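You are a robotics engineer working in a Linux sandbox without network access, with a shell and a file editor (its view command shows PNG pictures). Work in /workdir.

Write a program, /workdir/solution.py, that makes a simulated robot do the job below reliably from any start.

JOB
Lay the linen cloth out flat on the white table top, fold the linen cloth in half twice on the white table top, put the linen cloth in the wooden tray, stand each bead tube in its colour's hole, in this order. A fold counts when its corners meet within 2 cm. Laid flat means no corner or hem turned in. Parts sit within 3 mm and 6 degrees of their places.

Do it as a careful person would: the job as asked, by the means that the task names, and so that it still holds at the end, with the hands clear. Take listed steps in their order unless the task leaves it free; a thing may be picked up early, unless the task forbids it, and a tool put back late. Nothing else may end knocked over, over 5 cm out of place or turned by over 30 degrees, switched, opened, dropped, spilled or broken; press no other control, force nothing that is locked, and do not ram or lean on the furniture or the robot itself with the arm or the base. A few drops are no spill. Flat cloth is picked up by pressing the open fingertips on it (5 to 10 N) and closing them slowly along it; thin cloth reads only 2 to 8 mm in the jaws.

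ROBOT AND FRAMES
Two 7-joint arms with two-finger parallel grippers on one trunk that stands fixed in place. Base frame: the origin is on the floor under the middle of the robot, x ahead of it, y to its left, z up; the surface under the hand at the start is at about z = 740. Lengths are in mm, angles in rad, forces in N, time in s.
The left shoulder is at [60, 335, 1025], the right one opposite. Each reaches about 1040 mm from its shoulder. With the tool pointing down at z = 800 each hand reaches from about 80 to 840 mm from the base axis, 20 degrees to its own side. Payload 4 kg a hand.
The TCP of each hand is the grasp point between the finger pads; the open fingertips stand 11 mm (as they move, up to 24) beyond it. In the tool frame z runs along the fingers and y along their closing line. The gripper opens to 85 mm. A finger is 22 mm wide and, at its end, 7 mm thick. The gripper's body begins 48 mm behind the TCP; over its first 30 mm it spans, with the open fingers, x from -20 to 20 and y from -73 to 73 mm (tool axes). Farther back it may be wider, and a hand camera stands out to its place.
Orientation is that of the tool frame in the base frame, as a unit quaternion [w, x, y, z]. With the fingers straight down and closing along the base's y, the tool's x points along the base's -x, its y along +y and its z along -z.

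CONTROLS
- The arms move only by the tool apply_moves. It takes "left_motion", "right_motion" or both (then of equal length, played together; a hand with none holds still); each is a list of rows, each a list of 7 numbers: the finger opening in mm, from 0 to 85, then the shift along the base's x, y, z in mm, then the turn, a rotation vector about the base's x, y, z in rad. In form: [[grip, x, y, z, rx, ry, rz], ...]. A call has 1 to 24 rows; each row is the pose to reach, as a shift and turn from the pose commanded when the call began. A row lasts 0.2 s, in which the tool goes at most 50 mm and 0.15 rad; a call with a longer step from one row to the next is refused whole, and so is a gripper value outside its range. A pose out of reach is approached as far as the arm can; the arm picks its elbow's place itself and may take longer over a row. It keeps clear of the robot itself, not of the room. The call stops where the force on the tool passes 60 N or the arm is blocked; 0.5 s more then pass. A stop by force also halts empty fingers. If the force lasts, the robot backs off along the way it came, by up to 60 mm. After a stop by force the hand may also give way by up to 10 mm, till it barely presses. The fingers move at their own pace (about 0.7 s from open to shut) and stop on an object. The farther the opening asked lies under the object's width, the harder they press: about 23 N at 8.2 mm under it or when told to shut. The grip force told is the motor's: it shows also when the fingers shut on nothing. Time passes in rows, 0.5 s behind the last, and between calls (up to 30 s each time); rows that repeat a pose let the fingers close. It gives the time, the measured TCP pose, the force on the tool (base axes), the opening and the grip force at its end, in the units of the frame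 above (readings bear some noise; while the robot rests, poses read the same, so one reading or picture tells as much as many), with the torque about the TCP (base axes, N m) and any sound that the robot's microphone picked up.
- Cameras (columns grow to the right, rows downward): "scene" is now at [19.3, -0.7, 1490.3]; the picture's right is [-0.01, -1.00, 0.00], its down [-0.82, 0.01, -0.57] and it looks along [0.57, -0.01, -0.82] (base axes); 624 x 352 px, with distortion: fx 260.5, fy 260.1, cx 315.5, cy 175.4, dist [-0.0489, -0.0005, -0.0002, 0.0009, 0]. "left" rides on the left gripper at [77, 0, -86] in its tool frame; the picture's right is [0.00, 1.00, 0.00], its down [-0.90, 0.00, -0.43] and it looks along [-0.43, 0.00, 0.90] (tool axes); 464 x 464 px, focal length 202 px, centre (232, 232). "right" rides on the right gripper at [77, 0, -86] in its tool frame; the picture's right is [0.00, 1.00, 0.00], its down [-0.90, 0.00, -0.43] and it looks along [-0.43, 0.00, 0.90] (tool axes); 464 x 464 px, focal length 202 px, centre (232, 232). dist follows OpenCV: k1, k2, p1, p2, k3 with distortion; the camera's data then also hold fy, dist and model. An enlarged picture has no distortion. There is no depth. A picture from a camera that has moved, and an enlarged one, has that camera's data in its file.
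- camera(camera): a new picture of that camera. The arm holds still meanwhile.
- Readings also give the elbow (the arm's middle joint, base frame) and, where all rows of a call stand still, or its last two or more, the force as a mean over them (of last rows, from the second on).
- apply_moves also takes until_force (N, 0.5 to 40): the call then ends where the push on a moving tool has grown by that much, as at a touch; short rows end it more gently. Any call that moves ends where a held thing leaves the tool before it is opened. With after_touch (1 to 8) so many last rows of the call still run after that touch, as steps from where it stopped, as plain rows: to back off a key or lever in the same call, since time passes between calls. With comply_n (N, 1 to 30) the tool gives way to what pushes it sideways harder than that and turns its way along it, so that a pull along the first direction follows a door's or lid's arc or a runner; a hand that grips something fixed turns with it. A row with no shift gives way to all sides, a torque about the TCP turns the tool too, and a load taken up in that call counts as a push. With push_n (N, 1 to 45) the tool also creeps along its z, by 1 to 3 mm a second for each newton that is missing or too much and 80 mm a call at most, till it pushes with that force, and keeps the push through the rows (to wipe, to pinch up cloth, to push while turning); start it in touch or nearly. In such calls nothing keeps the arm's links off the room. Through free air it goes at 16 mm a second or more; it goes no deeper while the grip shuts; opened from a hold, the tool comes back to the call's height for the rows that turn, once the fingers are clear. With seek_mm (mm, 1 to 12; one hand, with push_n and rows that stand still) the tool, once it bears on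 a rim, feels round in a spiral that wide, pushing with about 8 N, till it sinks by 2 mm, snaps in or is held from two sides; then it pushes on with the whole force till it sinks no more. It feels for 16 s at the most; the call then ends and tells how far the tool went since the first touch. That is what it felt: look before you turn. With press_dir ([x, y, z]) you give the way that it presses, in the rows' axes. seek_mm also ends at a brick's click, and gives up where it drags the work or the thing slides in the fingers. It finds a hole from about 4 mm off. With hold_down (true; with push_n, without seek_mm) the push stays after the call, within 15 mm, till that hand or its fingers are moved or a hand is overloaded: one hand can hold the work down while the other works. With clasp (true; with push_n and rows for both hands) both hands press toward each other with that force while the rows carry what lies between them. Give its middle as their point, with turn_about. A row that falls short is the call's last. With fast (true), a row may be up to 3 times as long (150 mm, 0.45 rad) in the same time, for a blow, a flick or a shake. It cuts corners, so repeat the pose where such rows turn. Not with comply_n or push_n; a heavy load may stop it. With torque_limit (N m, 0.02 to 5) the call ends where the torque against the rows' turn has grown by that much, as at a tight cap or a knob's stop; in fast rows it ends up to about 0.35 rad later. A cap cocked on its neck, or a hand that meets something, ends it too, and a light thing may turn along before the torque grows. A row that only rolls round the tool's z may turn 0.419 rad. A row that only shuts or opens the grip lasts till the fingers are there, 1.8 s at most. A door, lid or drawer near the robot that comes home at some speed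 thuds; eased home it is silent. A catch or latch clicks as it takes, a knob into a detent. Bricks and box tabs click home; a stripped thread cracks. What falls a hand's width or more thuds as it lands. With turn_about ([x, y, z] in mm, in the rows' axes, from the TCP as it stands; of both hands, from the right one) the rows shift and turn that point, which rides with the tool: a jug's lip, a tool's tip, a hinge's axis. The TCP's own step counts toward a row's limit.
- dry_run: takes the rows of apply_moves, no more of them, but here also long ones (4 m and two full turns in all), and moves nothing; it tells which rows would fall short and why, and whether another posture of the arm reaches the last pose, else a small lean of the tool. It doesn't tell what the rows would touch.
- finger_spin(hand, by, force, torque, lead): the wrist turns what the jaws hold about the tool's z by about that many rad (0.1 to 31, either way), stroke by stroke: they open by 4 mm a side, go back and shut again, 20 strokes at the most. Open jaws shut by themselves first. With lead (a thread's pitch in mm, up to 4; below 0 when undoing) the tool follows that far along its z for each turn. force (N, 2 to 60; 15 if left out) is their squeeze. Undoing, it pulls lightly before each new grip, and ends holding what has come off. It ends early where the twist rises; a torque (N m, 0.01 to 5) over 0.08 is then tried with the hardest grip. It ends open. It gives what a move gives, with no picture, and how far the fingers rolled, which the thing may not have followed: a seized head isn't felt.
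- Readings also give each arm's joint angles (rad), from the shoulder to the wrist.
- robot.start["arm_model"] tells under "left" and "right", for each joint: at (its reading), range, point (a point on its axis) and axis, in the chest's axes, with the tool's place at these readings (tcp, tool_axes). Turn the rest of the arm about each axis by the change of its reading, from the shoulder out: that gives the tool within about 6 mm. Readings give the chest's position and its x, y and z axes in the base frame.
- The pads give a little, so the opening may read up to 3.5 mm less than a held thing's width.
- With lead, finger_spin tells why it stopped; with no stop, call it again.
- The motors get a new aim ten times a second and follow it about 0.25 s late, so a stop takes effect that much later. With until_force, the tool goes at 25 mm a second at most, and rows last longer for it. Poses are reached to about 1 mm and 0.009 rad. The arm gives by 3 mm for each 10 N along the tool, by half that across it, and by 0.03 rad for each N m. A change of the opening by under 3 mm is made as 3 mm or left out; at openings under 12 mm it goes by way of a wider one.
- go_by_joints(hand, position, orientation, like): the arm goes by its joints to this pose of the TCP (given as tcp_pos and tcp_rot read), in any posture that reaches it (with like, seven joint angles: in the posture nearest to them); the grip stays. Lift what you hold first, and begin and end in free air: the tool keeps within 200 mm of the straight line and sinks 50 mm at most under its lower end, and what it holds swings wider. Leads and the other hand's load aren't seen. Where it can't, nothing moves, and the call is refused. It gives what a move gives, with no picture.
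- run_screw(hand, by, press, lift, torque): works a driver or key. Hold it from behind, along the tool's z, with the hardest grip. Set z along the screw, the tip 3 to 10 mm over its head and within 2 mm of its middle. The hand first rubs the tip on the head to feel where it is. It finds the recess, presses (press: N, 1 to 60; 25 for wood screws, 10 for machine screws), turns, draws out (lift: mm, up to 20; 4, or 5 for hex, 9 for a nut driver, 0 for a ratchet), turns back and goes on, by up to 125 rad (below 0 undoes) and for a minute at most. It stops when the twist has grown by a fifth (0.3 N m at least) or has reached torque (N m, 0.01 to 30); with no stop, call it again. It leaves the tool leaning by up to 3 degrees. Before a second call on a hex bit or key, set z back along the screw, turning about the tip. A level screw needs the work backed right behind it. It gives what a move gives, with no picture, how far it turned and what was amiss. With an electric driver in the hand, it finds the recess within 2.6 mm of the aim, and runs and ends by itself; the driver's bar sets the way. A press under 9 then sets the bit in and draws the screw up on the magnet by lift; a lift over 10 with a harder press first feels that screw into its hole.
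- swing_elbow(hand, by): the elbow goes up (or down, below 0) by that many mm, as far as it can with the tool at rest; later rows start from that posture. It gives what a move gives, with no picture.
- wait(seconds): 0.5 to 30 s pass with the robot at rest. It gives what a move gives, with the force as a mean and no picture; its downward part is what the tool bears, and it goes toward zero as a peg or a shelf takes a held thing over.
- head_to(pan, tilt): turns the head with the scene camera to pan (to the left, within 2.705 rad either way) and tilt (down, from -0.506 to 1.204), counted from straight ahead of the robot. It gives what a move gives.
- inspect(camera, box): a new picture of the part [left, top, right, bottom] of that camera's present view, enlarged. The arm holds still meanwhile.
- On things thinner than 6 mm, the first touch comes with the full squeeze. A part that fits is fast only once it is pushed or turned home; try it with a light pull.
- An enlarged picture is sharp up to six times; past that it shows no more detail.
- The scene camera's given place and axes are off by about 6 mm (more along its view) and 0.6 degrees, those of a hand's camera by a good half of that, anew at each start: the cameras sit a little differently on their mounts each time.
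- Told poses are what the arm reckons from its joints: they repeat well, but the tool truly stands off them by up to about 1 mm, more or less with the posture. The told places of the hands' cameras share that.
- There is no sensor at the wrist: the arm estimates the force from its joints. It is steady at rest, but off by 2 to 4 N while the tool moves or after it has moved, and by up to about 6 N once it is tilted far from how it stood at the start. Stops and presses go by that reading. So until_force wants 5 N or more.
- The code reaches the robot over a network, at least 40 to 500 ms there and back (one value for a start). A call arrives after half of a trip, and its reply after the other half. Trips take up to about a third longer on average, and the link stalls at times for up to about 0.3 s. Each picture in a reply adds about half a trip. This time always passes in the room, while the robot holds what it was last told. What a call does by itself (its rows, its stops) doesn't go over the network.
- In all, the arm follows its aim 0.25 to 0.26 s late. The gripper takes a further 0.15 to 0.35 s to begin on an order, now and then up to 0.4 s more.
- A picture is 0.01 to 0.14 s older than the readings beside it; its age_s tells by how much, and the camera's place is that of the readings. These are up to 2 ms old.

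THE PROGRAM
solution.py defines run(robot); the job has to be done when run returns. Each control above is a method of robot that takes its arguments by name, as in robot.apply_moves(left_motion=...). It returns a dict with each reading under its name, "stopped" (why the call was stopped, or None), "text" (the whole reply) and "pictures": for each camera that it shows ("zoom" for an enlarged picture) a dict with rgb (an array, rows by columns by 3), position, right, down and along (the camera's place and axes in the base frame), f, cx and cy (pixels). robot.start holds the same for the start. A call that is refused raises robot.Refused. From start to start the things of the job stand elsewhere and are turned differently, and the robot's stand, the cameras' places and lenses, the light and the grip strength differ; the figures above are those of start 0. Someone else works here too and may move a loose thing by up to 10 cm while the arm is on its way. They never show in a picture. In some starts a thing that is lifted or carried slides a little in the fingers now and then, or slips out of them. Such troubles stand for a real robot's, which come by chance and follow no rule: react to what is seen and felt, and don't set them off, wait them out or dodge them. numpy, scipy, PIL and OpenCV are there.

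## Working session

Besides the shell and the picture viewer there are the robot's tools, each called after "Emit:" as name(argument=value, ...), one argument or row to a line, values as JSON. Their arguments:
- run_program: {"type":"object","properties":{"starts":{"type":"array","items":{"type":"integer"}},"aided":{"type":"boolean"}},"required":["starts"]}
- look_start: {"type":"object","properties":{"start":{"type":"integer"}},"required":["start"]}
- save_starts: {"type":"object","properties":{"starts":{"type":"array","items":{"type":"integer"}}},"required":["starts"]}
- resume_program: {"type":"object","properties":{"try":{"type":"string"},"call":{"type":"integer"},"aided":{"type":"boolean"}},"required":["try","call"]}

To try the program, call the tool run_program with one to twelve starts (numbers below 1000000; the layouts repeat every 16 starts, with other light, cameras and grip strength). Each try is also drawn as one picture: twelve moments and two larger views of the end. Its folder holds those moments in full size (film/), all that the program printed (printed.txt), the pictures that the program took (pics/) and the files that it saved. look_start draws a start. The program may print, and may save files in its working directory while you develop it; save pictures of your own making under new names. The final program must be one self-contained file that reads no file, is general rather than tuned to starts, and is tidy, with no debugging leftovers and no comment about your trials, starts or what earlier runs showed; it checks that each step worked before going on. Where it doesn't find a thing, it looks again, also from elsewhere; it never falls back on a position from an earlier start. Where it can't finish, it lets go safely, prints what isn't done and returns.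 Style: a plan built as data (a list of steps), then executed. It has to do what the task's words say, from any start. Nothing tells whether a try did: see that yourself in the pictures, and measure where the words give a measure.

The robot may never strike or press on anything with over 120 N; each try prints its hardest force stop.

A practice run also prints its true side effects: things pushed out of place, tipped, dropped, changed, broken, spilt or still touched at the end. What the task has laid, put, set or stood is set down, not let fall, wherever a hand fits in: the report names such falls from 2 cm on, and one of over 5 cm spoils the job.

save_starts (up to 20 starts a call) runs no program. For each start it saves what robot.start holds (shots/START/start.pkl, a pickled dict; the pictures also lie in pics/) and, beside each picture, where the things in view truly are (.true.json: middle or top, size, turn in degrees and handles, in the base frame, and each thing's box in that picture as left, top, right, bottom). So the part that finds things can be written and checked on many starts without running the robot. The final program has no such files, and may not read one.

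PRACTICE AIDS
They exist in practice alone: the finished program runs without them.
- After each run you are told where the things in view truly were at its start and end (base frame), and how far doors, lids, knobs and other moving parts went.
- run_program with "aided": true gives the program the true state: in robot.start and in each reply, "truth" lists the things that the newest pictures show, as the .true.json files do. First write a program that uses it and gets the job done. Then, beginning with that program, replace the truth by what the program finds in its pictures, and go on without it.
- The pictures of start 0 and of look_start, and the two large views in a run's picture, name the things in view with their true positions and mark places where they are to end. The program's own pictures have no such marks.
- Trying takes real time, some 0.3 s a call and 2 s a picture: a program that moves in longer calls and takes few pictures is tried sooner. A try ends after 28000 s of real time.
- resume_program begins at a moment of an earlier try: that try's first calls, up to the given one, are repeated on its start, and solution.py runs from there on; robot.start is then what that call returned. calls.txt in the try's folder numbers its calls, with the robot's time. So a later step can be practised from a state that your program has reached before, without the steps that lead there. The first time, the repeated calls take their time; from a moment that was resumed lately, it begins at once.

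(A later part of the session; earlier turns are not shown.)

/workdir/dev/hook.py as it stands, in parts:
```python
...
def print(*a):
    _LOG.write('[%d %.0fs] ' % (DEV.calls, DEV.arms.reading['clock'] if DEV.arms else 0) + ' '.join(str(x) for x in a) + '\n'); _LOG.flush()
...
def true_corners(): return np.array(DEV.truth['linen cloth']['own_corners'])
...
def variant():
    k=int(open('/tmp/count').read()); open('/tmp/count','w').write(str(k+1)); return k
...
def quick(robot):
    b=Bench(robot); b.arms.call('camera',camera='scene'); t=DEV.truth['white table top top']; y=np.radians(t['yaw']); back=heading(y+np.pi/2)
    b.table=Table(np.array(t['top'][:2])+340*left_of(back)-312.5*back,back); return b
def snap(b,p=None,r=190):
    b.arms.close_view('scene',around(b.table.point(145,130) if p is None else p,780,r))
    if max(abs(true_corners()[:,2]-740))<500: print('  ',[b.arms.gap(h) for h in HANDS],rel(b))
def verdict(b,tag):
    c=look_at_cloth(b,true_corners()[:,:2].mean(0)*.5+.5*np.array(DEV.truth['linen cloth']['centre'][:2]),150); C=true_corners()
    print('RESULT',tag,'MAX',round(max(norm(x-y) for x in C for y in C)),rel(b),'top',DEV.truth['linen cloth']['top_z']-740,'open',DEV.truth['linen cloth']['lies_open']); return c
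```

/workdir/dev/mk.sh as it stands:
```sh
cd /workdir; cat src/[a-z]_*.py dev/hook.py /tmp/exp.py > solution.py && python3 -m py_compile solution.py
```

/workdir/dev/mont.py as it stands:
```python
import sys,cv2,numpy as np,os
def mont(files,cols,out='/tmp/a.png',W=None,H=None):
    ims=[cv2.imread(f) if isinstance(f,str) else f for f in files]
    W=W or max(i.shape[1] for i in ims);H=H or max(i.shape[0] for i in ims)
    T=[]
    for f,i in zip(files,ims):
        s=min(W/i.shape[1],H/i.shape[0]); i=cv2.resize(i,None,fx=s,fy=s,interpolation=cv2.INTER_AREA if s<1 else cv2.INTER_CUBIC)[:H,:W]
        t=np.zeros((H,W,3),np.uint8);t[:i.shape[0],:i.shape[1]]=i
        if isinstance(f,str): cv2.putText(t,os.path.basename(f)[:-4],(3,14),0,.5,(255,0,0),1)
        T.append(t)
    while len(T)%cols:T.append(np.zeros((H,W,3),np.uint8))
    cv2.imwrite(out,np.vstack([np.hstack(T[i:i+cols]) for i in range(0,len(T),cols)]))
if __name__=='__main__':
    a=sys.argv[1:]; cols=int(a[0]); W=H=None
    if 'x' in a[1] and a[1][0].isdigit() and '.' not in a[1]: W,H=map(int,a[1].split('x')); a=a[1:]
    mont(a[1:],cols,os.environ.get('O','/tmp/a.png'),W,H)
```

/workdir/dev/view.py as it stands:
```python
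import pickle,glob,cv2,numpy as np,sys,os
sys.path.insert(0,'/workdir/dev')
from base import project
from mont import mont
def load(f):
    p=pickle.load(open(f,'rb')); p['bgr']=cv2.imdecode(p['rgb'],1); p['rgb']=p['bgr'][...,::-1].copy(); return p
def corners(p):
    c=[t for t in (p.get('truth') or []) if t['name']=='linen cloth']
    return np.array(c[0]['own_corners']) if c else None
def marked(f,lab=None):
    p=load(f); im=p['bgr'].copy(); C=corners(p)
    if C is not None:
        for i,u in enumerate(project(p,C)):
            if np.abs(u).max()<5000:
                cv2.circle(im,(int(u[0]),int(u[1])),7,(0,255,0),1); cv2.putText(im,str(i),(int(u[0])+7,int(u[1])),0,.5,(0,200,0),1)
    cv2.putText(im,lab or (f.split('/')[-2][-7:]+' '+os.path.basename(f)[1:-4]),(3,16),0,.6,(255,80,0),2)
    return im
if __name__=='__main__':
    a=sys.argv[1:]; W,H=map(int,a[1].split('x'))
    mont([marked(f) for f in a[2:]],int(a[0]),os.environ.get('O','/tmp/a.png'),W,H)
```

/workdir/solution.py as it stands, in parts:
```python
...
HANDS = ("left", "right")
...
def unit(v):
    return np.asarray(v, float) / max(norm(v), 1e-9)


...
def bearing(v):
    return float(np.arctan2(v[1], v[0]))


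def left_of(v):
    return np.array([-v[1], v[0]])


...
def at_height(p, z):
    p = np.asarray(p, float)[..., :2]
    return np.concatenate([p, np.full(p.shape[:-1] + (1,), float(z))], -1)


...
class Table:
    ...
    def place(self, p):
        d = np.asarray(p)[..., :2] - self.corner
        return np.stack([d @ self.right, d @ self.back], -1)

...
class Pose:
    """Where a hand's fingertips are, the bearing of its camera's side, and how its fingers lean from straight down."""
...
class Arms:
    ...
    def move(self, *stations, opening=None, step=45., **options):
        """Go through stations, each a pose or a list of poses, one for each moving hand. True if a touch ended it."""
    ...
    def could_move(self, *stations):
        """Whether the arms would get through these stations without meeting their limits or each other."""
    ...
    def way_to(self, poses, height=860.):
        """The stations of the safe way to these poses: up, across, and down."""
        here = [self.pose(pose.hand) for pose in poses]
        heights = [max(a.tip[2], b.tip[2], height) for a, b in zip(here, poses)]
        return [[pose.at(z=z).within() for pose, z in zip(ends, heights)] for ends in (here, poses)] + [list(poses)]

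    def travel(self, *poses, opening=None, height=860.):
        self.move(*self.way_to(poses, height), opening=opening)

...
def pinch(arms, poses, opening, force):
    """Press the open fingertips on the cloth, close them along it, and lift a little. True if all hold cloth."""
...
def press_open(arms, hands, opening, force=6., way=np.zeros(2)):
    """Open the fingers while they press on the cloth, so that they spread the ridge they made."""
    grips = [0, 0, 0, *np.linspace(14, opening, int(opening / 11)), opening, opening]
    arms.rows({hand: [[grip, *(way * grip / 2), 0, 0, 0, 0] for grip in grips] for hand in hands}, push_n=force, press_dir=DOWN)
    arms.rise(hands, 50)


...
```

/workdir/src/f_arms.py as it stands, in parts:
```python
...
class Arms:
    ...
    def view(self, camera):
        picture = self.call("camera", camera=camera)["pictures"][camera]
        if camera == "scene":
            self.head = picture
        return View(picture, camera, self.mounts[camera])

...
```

Emit:
resume_program(
  try="023_start4",
  call=127,
  aided=true,
)

```text
start 4: the program ran to its end; ended at 334 s after 17 calls; force stops 0; side effects: none; picture: runs/025_start4/film.png
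truly, at the start (base frame, mm): linen cloth middle [567.0, 162.0, 760.0], its own corners [[488.0, 203.0, 762.0], [552.0, 154.0, 741.0], [514.0, 107.0, 741.0], [656.0, 209.0, 741.0]], 23% lying open; white table top top [672.0, 23.0, 740.0], turned -90.0 degrees; wooden tray top [670.0, -54.0, 745.0], turned 165.0 degrees; wooden tray middle [663.0, -78.0, 754.0], turned 165.0 degrees; bead tube middle [460.0, -34.0, 768.0], turned -60.0 degrees; bead tube middle [493.0, -203.0, 768.0], turned -27.0 degrees; bead tube middle [737.0, -282.0, 768.0], turned -27.0 degrees; bead tube middle [562.0, -262.0, 768.0], turned 70.0 degrees; cone holder middle [513.0, 468.0, 774.0], turned -90.0 degrees; tension disc middle [577.0, 468.0, 762.0], turned -90.0 degrees; tension weight middle [629.0, 468.0, 759.0], turned -90.0 degrees; violet cord cone middle [693.0, 468.0, 813.0], turned -90.0 degrees; spooler parts board middle [605.0, 508.0, 757.0], turned -90.0 degrees; tension disc middle [511.0, 548.0, 762.0], turned -90.0 degrees; guide arm middle [604.0, 548.0, 765.0], turned -90.0 degrees; guide mast middle [695.0, 548.0, 835.0], turned -90.0 degrees
truly, at the end (base frame, mm): linen cloth middle [485.0, 222.0, 743.0], its own corners [[433.0, 364.0, 743.0], [416.0, 89.0, 742.0], [418.0, 84.0, 743.0], [428.0, 360.0, 746.0]], 48% lying open; white table top top [672.0, 23.0, 740.0], turned -90.0 degrees; wooden tray top [670.0, -54.0, 745.0], turned 165.0 degrees; wooden tray middle [663.0, -78.0, 754.0], turned 165.0 degrees; bead tube middle [461.0, -35.0, 768.0], turned -60.0 degrees; bead tube middle [493.0, -203.0, 768.0], turned -27.0 degrees; bead tube middle [737.0, -282.0, 768.0], turned -27.0 degrees; bead tube middle [562.0, -262.0, 768.0], turned 70.0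 degrees; cone holder middle [513.0, 468.0, 774.0], turned -90.0 degrees; tension disc middle [577.0, 468.0, 762.0], turned -90.0 degrees; tension disc middle [511.0, 548.0, 762.0], turned -90.0 degrees; spooler parts board middle [605.0, 508.0, 757.0], turned -90.0 degrees
```

Emit:
resume_program(
  try="023_start4",
  call=127,
  aided=true,
)

```text
start 4: the program ran to its end; ended at 333 s after 17 calls; force stops 0; side effects: none; picture: runs/026_start4/film.png
truly, at the start (base frame, mm): linen cloth middle [567.0, 162.0, 760.0], its own corners [[488.0, 203.0, 762.0], [552.0, 154.0, 741.0], [514.0, 107.0, 741.0], [656.0, 209.0, 741.0]], 23% lying open; white table top top [672.0, 23.0, 740.0], turned -90.0 degrees; wooden tray top [670.0, -54.0, 745.0], turned 165.0 degrees; wooden tray middle [663.0, -78.0, 754.0], turned 165.0 degrees; bead tube middle [460.0, -34.0, 768.0], turned -60.0 degrees; bead tube middle [493.0, -203.0, 768.0], turned -27.0 degrees; bead tube middle [737.0, -282.0, 768.0], turned -27.0 degrees; bead tube middle [562.0, -262.0, 768.0], turned 70.0 degrees; cone holder middle [513.0, 468.0, 774.0], turned -90.0 degrees; tension disc middle [577.0, 468.0, 762.0], turned -90.0 degrees; tension weight middle [629.0, 468.0, 759.0], turned -90.0 degrees; violet cord cone middle [693.0, 468.0, 813.0], turned -90.0 degrees; spooler parts board middle [605.0, 508.0, 757.0], turned -90.0 degrees; tension disc middle [511.0, 548.0, 762.0], turned -90.0 degrees; guide arm middle [604.0, 548.0, 765.0], turned -90.0 degrees; guide mast middle [695.0, 548.0, 835.0], turned -90.0 degrees
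truly, at the end (base frame, mm): linen cloth middle [485.0, 222.0, 743.0], its own corners [[433.0, 364.0, 743.0], [416.0, 89.0, 742.0], [418.0, 84.0, 743.0], [428.0, 360.0, 746.0]], 48% lying open; white table top top [672.0, 23.0, 740.0], turned -90.0 degrees; wooden tray top [670.0, -54.0, 745.0], turned 165.0 degrees; wooden tray middle [663.0, -78.0, 754.0], turned 165.0 degrees; bead tube middle [460.0, -35.0, 768.0], turned -60.0 degrees; bead tube middle [493.0, -203.0, 768.0], turned -27.0 degrees; bead tube middle [737.0, -282.0, 768.0], turned -27.0 degrees; bead tube middle [562.0, -262.0, 768.0], turned 70.0 degrees; cone holder middle [513.0, 468.0, 774.0], turned -90.0 degrees; tension disc middle [577.0, 468.0, 762.0], turned -90.0 degrees; tension disc middle [511.0, 548.0, 762.0], turned -90.0 degrees; spooler parts board middle [605.0, 508.0, 757.0], turned -90.0 degrees
```

```bash
cd /workdir; cat runs/02[456]_start4/log.txt | cut -c1-220; python3 dev/view.py 4 450x330 $(for r in 024 025 026; do ls runs/${r}_start4/d*snap* runs/${r}_start4/d*look_at*|sort; done)
```

```text
[1 306s] {'a': 45, 'd': 2, 'g': 40, 'l1': 0, 'l2': 0}
[5 322s] pinched [('left', 4.1)]
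[7 322s]    [4.1, 85.3] [[8, 72, 3], [275, 90, 3], [283, 92, 2], [13, 66, 6]]
[9 324s]    [4.1, 85.3] [[7, 72, 3], [136, 88, 103], [146, 96, 98], [11, 68, 7]]
[11 327s]    [4.1, 85.3] [[4, 70, 3], [10, 88, 14], [20, 92, 12], [9, 64, 7]]
[15 334s] RESULT {'a': 45, 'd': 2, 'g': 40, 'l1': 0, 'l2': 0} MAX 49 [[4, 70, 3], [-25, 86, 35], [-1, 78, 19], [9, 64, 7]] top 37.0 open 0.22
[1 306s] {'a': 45, 'd': 2, 'g': 40, 'l1': 0.8, 'l2': 0.6}
[5 318s] pinched [('left', 0.0)]
[7 318s]    [0.0, 85.3] [[-1, 74, 3], [274, 56, 2], [279, 58, 3], [3, 68, 6]]
[9 321s]    [0.0, 85.3] [[-1, 74, 3], [274, 56, 2], [279, 58, 3], [3, 68, 6]]
[11 324s]    [0.0, 85.3] [[-1, 74, 3], [274, 56, 2], [279, 58, 3], [3, 68, 6]]
[17 334s] RESULT {'a': 45, 'd': 2, 'g': 40, 'l1': 0.8, 'l2': 0.6} MAX 280 [[-1, 74, 3], [274, 56, 2], [279, 58, 3], [3, 68, 6]] top 25.0 open 0.48
[1 306s] {'a': 68, 'd': -3, 'g': 30, 'l1': 0.8, 'l2': 0.6}
[5 317s] pinched [('left', 0.0)]
[7 317s]    [0.0, 85.3] [[-1, 74, 3], [274, 56, 2], [279, 58, 3], [3, 68, 6]]
[9 320s]    [0.0, 85.3] [[-1, 74, 3], [274, 56, 2], [279, 58, 3], [3, 68, 6]]
[11 324s]    [0.0, 85.3] [[-1, 74, 3], [274, 56, 2], [279, 58, 3], [3, 68, 6]]
[17 333s] RESULT {'a': 68, 'd': -3, 'g': 30, 'l1': 0.8, 'l2': 0.6} MAX 280 [[-1, 74, 3], [274, 56, 2], [279, 58, 3], [3, 68, 6]] top 25.0 open 0.48
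```

View /tmp/a.png

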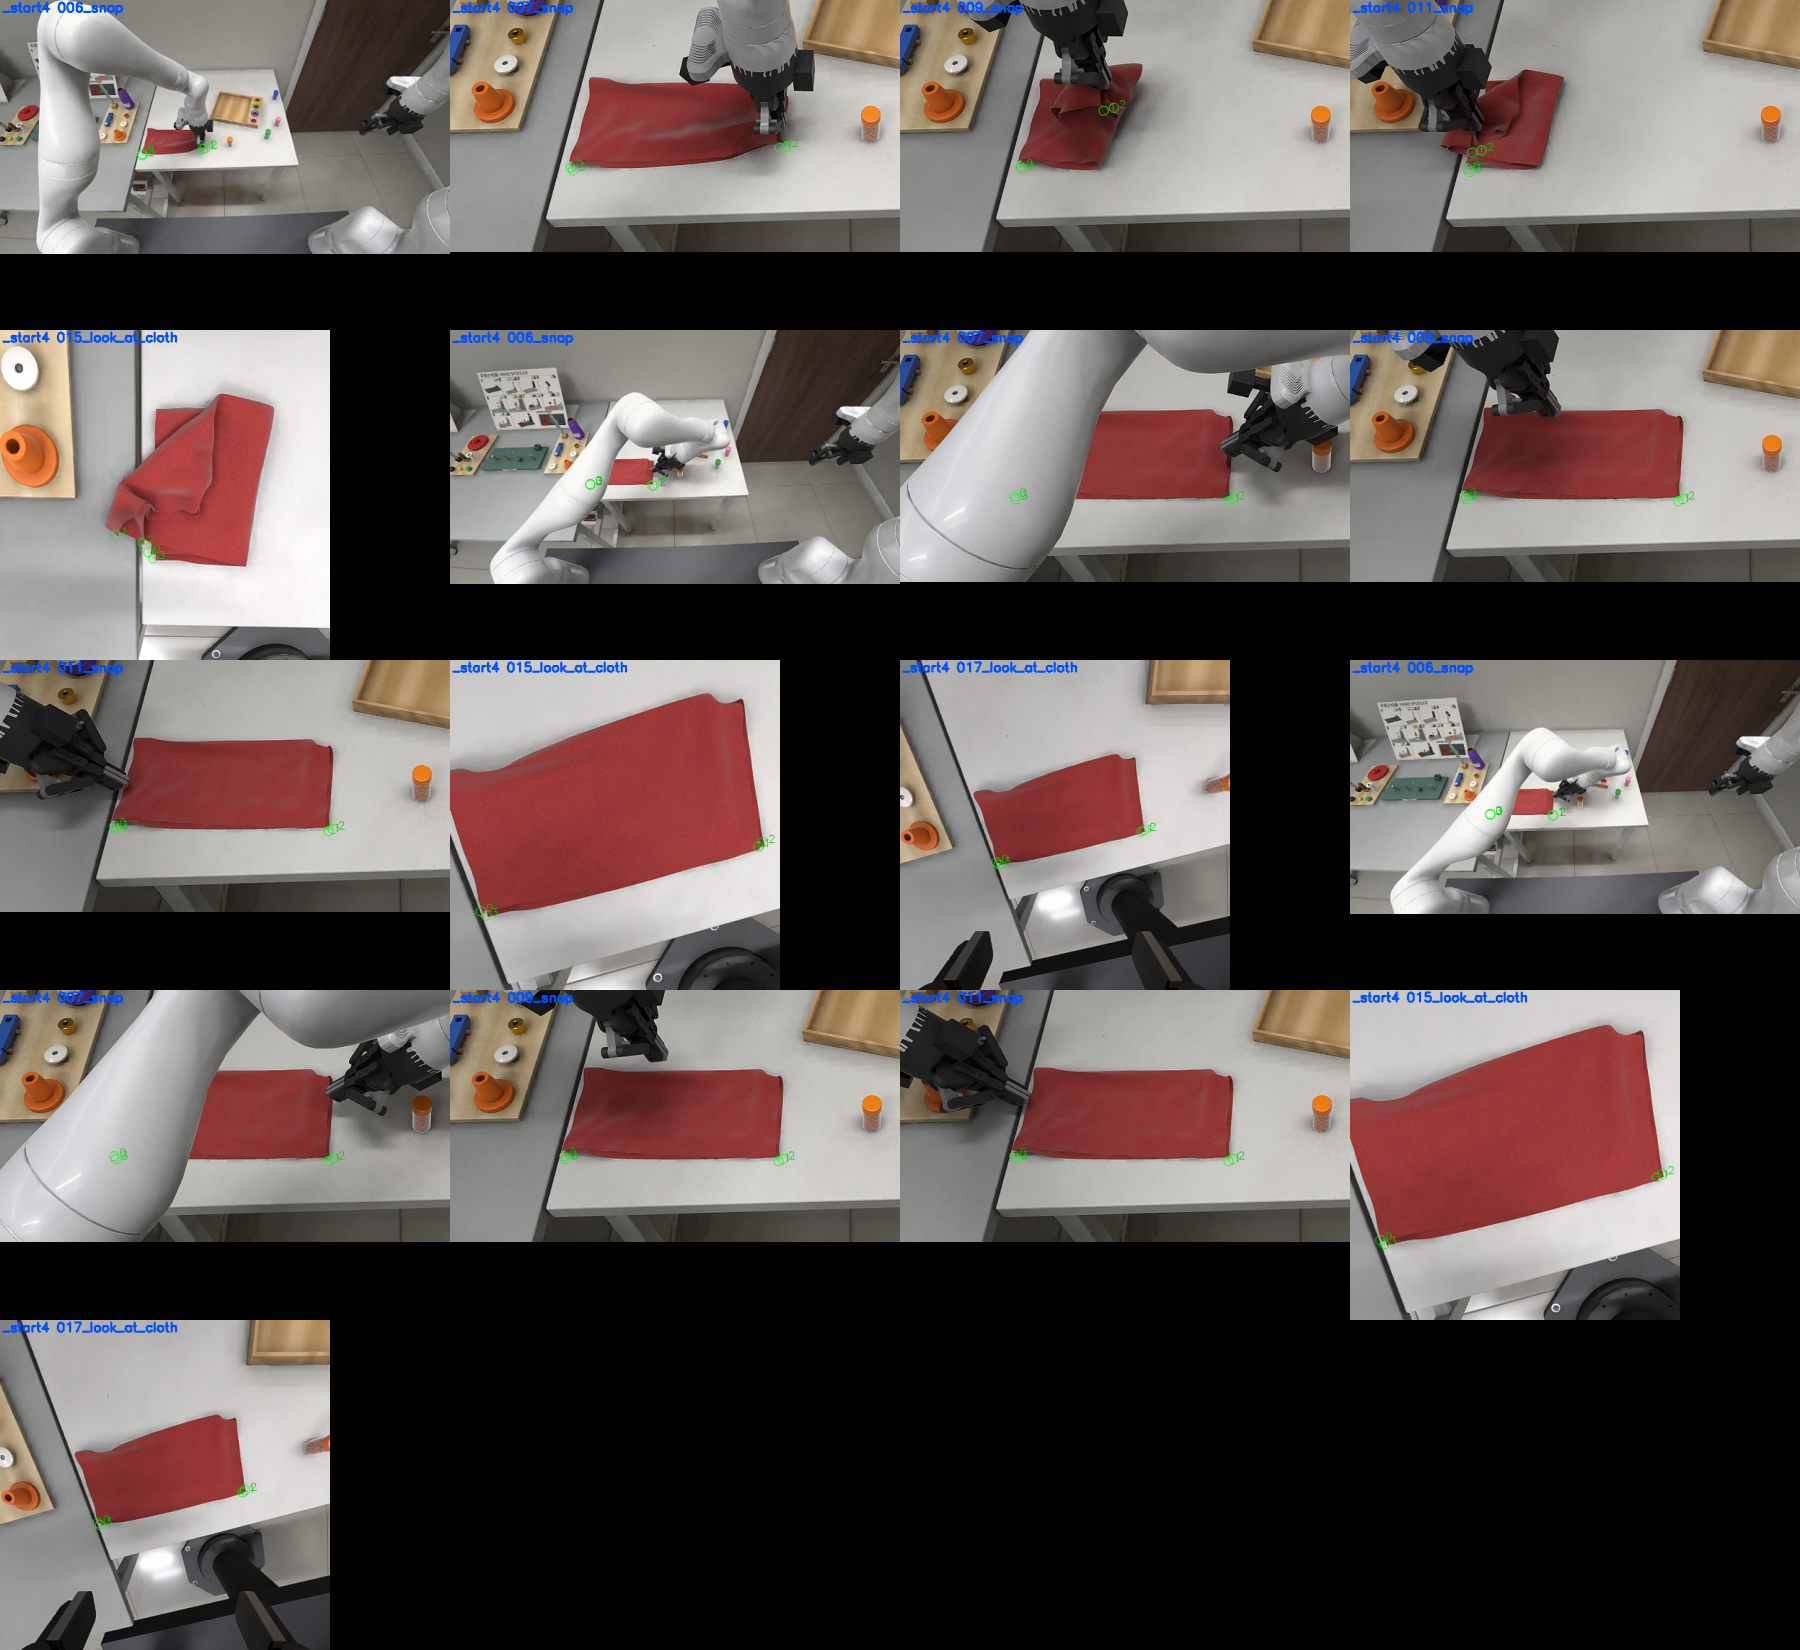

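```bash
cd /workdir; f=$(ls runs/014_*/solution.py | head -1); sed -n '/^def run/,$p' $f | head -30 | cut -c1-260
cat > /tmp/exp.py <<'EOF'
V=[dict(g=44,d=24,f=10),dict(g=36,d=18,f=10)]
def run(robot):
    b=quick(robot); arms=b.arms; T=b.table; v=V[variant()]; print(v); C=true_corners()[:,:2]; t=T.place(C)[:,0]; o=np.argsort(t)
    A=C[o[2:]].mean(0); B=C[o[:2]].mean(0); u=unit(A-B); w=-left_of(u); w*=np.sign(w@T.back); g=v['g']; d=v['d']
    a={'right':17,'left':116}; sg={'right':-1,'left':1}
    def at(x,z,y=0): return [Pose(h,at_height(A+(a[h]+y)*w+x*u,740+z),bearing(w),-sg[h]*.38*w) for h in HANDS]
    print(arms.could_move(*arms.way_to(at(-d,55)),at(-d,300),at(-200,150)))
    arms.travel(*at(-d,55),opening=g); pinch(arms,at(-d,0),g,v['f']); snap(b)
    H=277-d-g/2+3
    arms.move(at(-d-40,100),at(-130,220),at(-130,H+15),at(-40,H+15),at(-40,H+15),step=30); snap(b)
    arms.move(at(-60,H-12),at(-100,H-50),at(-185,H-118),step=15); snap(b)
    arms.move(at(-150,H-140),at(-100,60),step=15); snap(b)
    C=true_corners(); Bq=C[o[:2],:2].mean(0); x=(Bq-A)@u; y=(Bq-A)@w; print('bottom',x,y)
    xe=x-d-g/2+3
    arms.move(at(xe-15,30,y),at(xe,12+4,y),step=12); snap(b)
    press_open(arms,HANDS,g,5,u); verdict(b,v)
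EOF
sed -i "s/^def snap(b,p=None,r=190):/def snap(b,p=None,r=190):\n    b.arms.head=b.arms.head or b.arms.robot.camera(camera='scene')['pictures']['scene']/" dev/hook.py; echo 0 > /tmp/count; sh dev/mk.sh
```

```text
def run(robot):
    b=Bot2(robot); rng=np.random.default_rng(int(robot.start['pictures']['scene']['rgb'].astype(int).sum())+3)
    g=float(rng.choice([48,58])); f=12.; g2=float(rng.choice([60,72])); var=str(rng.choice(['A','B','B'])); ins=18; print(g,g2,var)
    lay7(b,'low'); b.go({'right':[pose([380,-380,980],0.,(.1,0))]}); b.cam('left'); strokes(b,(0,3)); look(b,'flat'); o,rt,bk=table(b)
    if b.cloth()['lies_open']<.955: strokes(b,(3,0)); look(b,'flat2')
    C=b.corners(); C[:,2]=740
    if b.cloth()['lies_open']<.9: return
    mid=C.mean(0); w=unit(unit(C[2]-C[0])+unit(C[3]-C[1])); half=((C[2]+C[3]-C[0]-C[1])@w)/4
    Q={'left':pose(mid-(half-ins)*w,az(-w)),'right':pose(mid+(half-ins)*w,az(-w))}; u=np.array([-w[1],w[0],0])
    b.go({h:[at(Q[h],z=880)] for h in SG},g=g); nip2(b,Q,g,f); gs=[b.gap(h) for h in SG]; rise(b,SG)
    Q={h:at(Q[h],Q[h][:2]-SG[h]*4*w[:2]) for h in SG}; b.go({h:[at(Q[h],z=785)] for h in SG},step=15); b.cam('left','tent'); b.cam('scene')
    print('tent',gs,[b.gap(h) for h in SG],np.round((b.corners()-mid)@u),b.force('left'))
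    Q=turned(Q,wrap(az(rt)-az(w))); over_edge(b,Q,o,bk,137-g/2,150); letgo(b,SG,bk,752,g/2+10); c=look(b,'fold1'); h='left'
    C=b.corners(); C[:,2]=740; ml,mr=(C[0]+C[1])/2,(C[2]+C[3])/2; w=unit(mr-ml); u=np.array([-w[1],w[0],0]); m=(ml+mr)/2
    q=pose(m+80*u,az(u)); b.go({h:[at(q,z=800),at(q,z=750)]},g=75); b.go({h:[at(q,m+150*u,z=749),at(q,m+150*u,z=800)]},step=15); c=look(b,'iron')
    C=b.corners(); C[:,2]=740; ml,mr=(C[0]+C[1])/2,(C[2]+C[3])/2; w=unit(mr-ml); u=np.array([-w[1],w[0],0]); m=(ml+mr)/2
    near=c[np.abs((c-m[:2])@w[:2])<30]; d=(near-m[:2])@u[:2]; lo,hi=d.min(),d.max(); print('width',round(lo),round(hi))
    if var=='A': g2+=12; Q={h:pose(m+(lo+hi)/2*u,az(u))}
    else: Q={'left':pose(m+(hi-22)*u,az(u),-.15*u),'right':pose(m+(lo+20)*u,az(u),.5*u)}
    b.go({h:[at(Q[h],z=830)] for h in Q},g=g2); nip2(b,Q,g2,f,749); gs=[b.gap(h) for h in Q]; rise(b,Q); b.go({h:[at(Q[h],z=785)] for h in Q},step=15); b.zoom_at('scene',m+60*u,150,'tent2')
    print('tent2',gs,[b.gap(h) for h in Q],np.round((b.corners()-m)@w))
    H=137-g2/2; a=wrap(az(bk)+np.pi/2-az(u))
    b.go(seq([shift(turned(Q,a*k/6),0*u,740+H+25) for k in range(7)]),step=30); Q=turned(Q,a)
    over_edge(b,Q,o,bk,H,150); letgo(b,Q,bk,757,g2/2+10); c=look(b,'fold2'); print(*modes(b.corners(),bk))
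```

Emit:
resume_program(
  try="023_start4",
  call=127,
  aided=true,
)

```text
start 4: the program ran to its end; ended at 338 s after 20 calls; force stops 0; side effects: none; picture: runs/027_start4/film.png
truly, at the start (base frame, mm): linen cloth middle [567.0, 162.0, 760.0], its own corners [[488.0, 203.0, 762.0], [552.0, 154.0, 741.0], [514.0, 107.0, 741.0], [656.0, 209.0, 741.0]], 23% lying open; white table top top [672.0, 23.0, 740.0], turned -90.0 degrees; wooden tray top [670.0, -54.0, 745.0], turned 165.0 degrees; wooden tray middle [663.0, -78.0, 754.0], turned 165.0 degrees; bead tube middle [460.0, -34.0, 768.0], turned -60.0 degrees; bead tube middle [493.0, -203.0, 768.0], turned -27.0 degrees; bead tube middle [737.0, -282.0, 768.0], turned -27.0 degrees; bead tube middle [562.0, -262.0, 768.0], turned 70.0 degrees; cone holder middle [513.0, 468.0, 774.0], turned -90.0 degrees; tension disc middle [577.0, 468.0, 762.0], turned -90.0 degrees; tension weight middle [629.0, 468.0, 759.0], turned -90.0 degrees; violet cord cone middle [693.0, 468.0, 813.0], turned -90.0 degrees; spooler parts board middle [605.0, 508.0, 757.0], turned -90.0 degrees; tension disc middle [511.0, 548.0, 762.0], turned -90.0 degrees; guide arm middle [604.0, 548.0, 765.0], turned -90.0 degrees; guide mast middle [695.0, 548.0, 835.0], turned -90.0 degrees
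truly, at the end (base frame, mm): linen cloth middle [567.0, 161.0, 752.0], its own corners [[459.0, 140.0, 746.0], [488.0, 118.0, 741.0], [512.0, 190.0, 745.0], [556.0, 91.0, 750.0]], 28% lying open; white table top top [672.0, 23.0, 740.0], turned -90.0 degrees; wooden tray top [670.0, -54.0, 745.0], turned 165.0 degrees; wooden tray middle [663.0, -78.0, 754.0], turned 165.0 degrees; bead tube middle [460.0, -34.0, 768.0], turned -60.0 degrees; bead tube middle [493.0, -203.0, 768.0], turned -27.0 degrees; bead tube middle [737.0, -282.0, 768.0], turned -27.0 degrees; bead tube middle [562.0, -262.0, 768.0], turned 70.0 degrees; cone holder middle [513.0, 468.0, 774.0], turned -90.0 degrees; tension disc middle [577.0, 468.0, 762.0], turned -90.0 degrees; tension weight middle [629.0, 468.0, 759.0], turned -90.0 degrees; violet cord cone middle [693.0, 468.0, 813.0], turned -90.0 degrees
```

```bash
cd /workdir; cat > dev/last.sh <<'EOF'
# last.sh N cols WxH pattern : logs and pictures of the last N runs
cd /workdir; R=$(ls -d runs/* | tail -$1); for r in $R; do echo "== $r"; grep -E "${5:-.}" $r/log.txt | cut -c1-200; done
python3 dev/view.py $2 $3 $(for r in $R; do ls $r/d*.pkl | grep -E "$4"; done)
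EOF
sh dev/last.sh 1 3 600x340 "snap|look_at"
```

```text
== runs/027_start4
[1 306s] {'g': 44, 'd': 24, 'f': 10}
[2 306s] dry left hand would fall short: row 5 (row 5: joint 6 at its end (1 is at the shoulder); short by 19.0 mm and 0.0 rad; another posture of the arm reaches the last pose)
[2 306s] False
[6 318s] pinched [('left', 2.3), ('right', 9.9)]
[7 318s]    [2.3, 9.9] [[18, 84, 3], [257, 62, 23], [289, 64, 4], [21, 78, 7]]
[9 321s]    [2.9, 9.9] [[214, 62, 13], [238, 62, 244], [225, 126, 160], [266, 162, 1]]
[11 325s]    [2.9, 9.9] [[232, 70, 8], [94, 70, 111], [107, 130, 24], [265, 180, 10]]
[13 328s]    [2.9, 9.9] [[231, 68, 8], [179, 66, 55], [144, 108, 7], [265, 180, 10]]
[13 328s] bottom -31.72056017005459 65.02542627694145
[15 330s]    [2.9, 9.9] [[221, 100, 7], [207, 130, 11], [165, 150, 4], [265, 202, 11]]
[19 338s] RESULT {'g': 44, 'd': 24, 'f': 10} MAX 109 [[223, 100, 6], [245, 128, 1], [173, 152, 5], [272, 196, 10]] top 49.0 open 0.28
```

View /tmp/a.png

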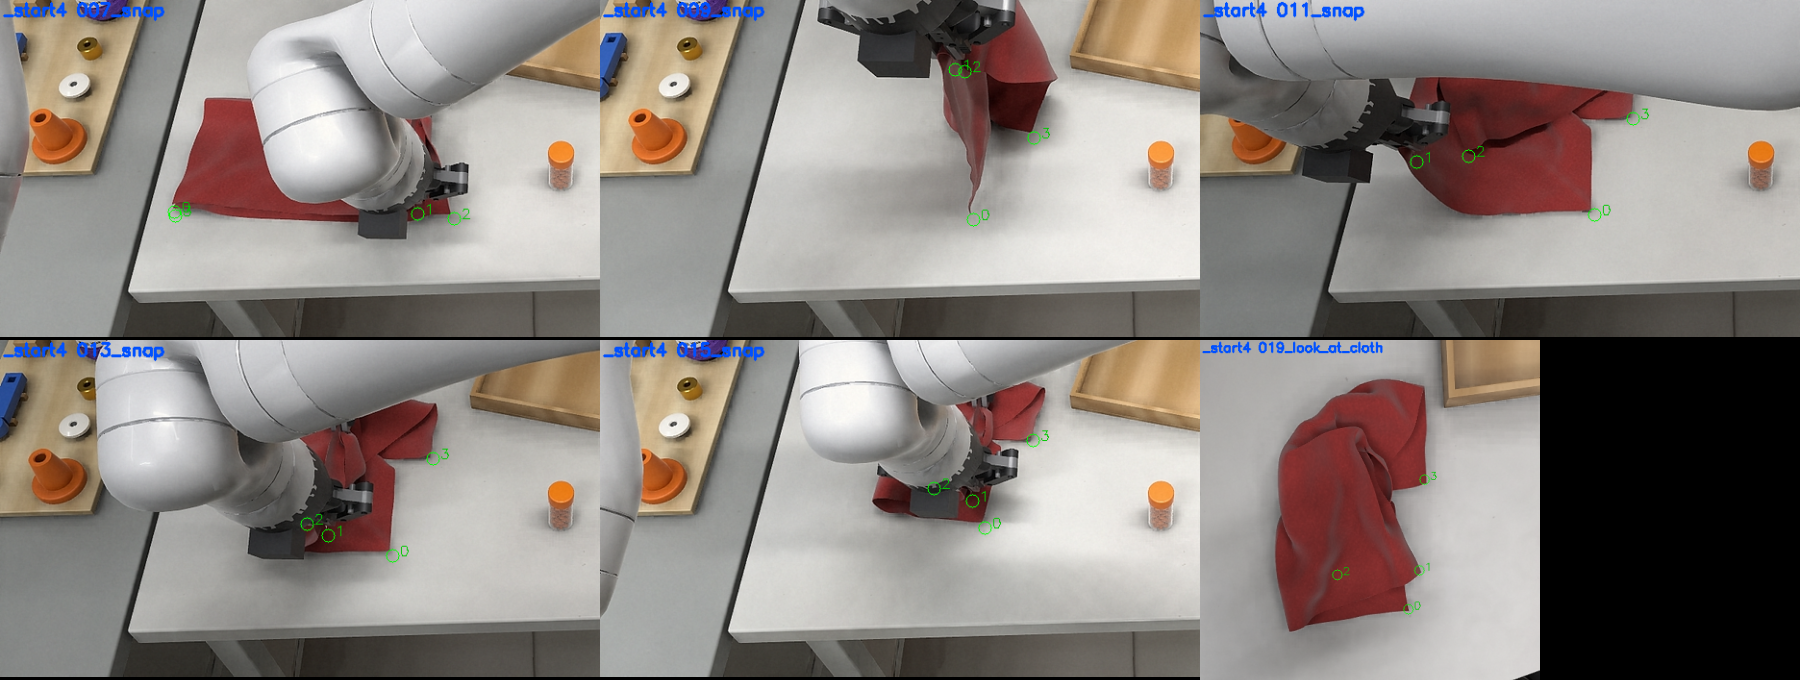

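```bash
cd /workdir; python3 - <<'EOF'
s=open('/tmp/exp.py').read()
s=s.replace("V=[dict(g=44,d=24,f=10),dict(g=36,d=18,f=10)]","V=[dict(g=62,d=40,f=12)]").replace("a={'right':17,'left':116}","a={'right':19,'left':116}").replace("-sg[h]*.38*w","-{'left':.2,'right':-.5}[h]*w")
s=s.replace("xe=x-d-g/2+3","xe=x-d-g/2+3")
open('/tmp/exp.py','w').write(s)
EOF
echo 0 > /tmp/count; sh dev/mk.sh
```

```text
(no output)
```

Emit:
resume_program(
  try="023_start4",
  call=127,
  aided=true,
)

```text
start 4: the program ran to its end; ended at 344 s after 20 calls; force stops 0; side effects: none; picture: runs/028_start4/film.png
truly, at the start (base frame, mm): linen cloth middle [567.0, 162.0, 760.0], its own corners [[488.0, 203.0, 762.0], [552.0, 154.0, 741.0], [514.0, 107.0, 741.0], [656.0, 209.0, 741.0]], 23% lying open; white table top top [672.0, 23.0, 740.0], turned -90.0 degrees; wooden tray top [670.0, -54.0, 745.0], turned 165.0 degrees; wooden tray middle [663.0, -78.0, 754.0], turned 165.0 degrees; bead tube middle [460.0, -34.0, 768.0], turned -60.0 degrees; bead tube middle [493.0, -203.0, 768.0], turned -27.0 degrees; bead tube middle [737.0, -282.0, 768.0], turned -27.0 degrees; bead tube middle [562.0, -262.0, 768.0], turned 70.0 degrees; cone holder middle [513.0, 468.0, 774.0], turned -90.0 degrees; tension disc middle [577.0, 468.0, 762.0], turned -90.0 degrees; tension weight middle [629.0, 468.0, 759.0], turned -90.0 degrees; violet cord cone middle [693.0, 468.0, 813.0], turned -90.0 degrees; spooler parts board middle [605.0, 508.0, 757.0], turned -90.0 degrees; tension disc middle [511.0, 548.0, 762.0], turned -90.0 degrees; guide arm middle [604.0, 548.0, 765.0], turned -90.0 degrees; guide mast middle [695.0, 548.0, 835.0], turned -90.0 degrees
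truly, at the end (base frame, mm): linen cloth middle [492.0, 191.0, 747.0], its own corners [[427.0, 125.0, 745.0], [433.0, 145.0, 746.0], [443.0, 162.0, 744.0], [438.0, 115.0, 743.0]], 24% lying open; white table top top [672.0, 23.0, 740.0], turned -90.0 degrees; wooden tray top [670.0, -54.0, 745.0], turned 165.0 degrees; wooden tray middle [663.0, -78.0, 754.0], turned 165.0 degrees; bead tube middle [460.0, -34.0, 768.0], turned -60.0 degrees; bead tube middle [493.0, -203.0, 768.0], turned -27.0 degrees; bead tube middle [737.0, -282.0, 768.0], turned -27.0 degrees; bead tube middle [562.0, -262.0, 768.0], turned 70.0 degrees; cone holder middle [513.0, 468.0, 774.0], turned -90.0 degrees; tension disc middle [577.0, 468.0, 762.0], turned -90.0 degrees
```

```bash
cd /workdir; sh dev/last.sh 1 3 600x340 "snap|look_at"
```

```text
== runs/028_start4
[1 306s] {'g': 62, 'd': 40, 'f': 12}
[2 306s] True
[6 324s] pinched [('left', 3.5), ('right', 3.2)]
[7 324s]    [3.5, 3.2] [[33, 72, 3], [248, 64, 14], [253, 64, 1], [36, 66, 7]]
[9 328s]    [3.5, 3.2] [[220, 66, 12], [248, 62, 210], [250, 64, 194], [223, 72, 11]]
[11 331s]    [3.5, 3.2] [[227, 64, 7], [102, 70, 77], [103, 72, 61], [239, 76, 7]]
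[13 333s]    [3.5, 3.2] [[228, 64, 7], [188, 66, 46], [190, 66, 30], [239, 76, 6]]
[13 333s] bottom -43.56025608129018 10.380466758890085
[15 336s]    [3.5, 3.2] [[232, 68, 7], [179, 78, 5], [190, 82, 8], [243, 80, 8]]
[19 344s] RESULT {'g': 62, 'd': 40, 'f': 12} MAX 47 [[238, 68, 5], [218, 74, 6], [201, 84, 4], [248, 78, 3]] top 34.0 open 0.24
```

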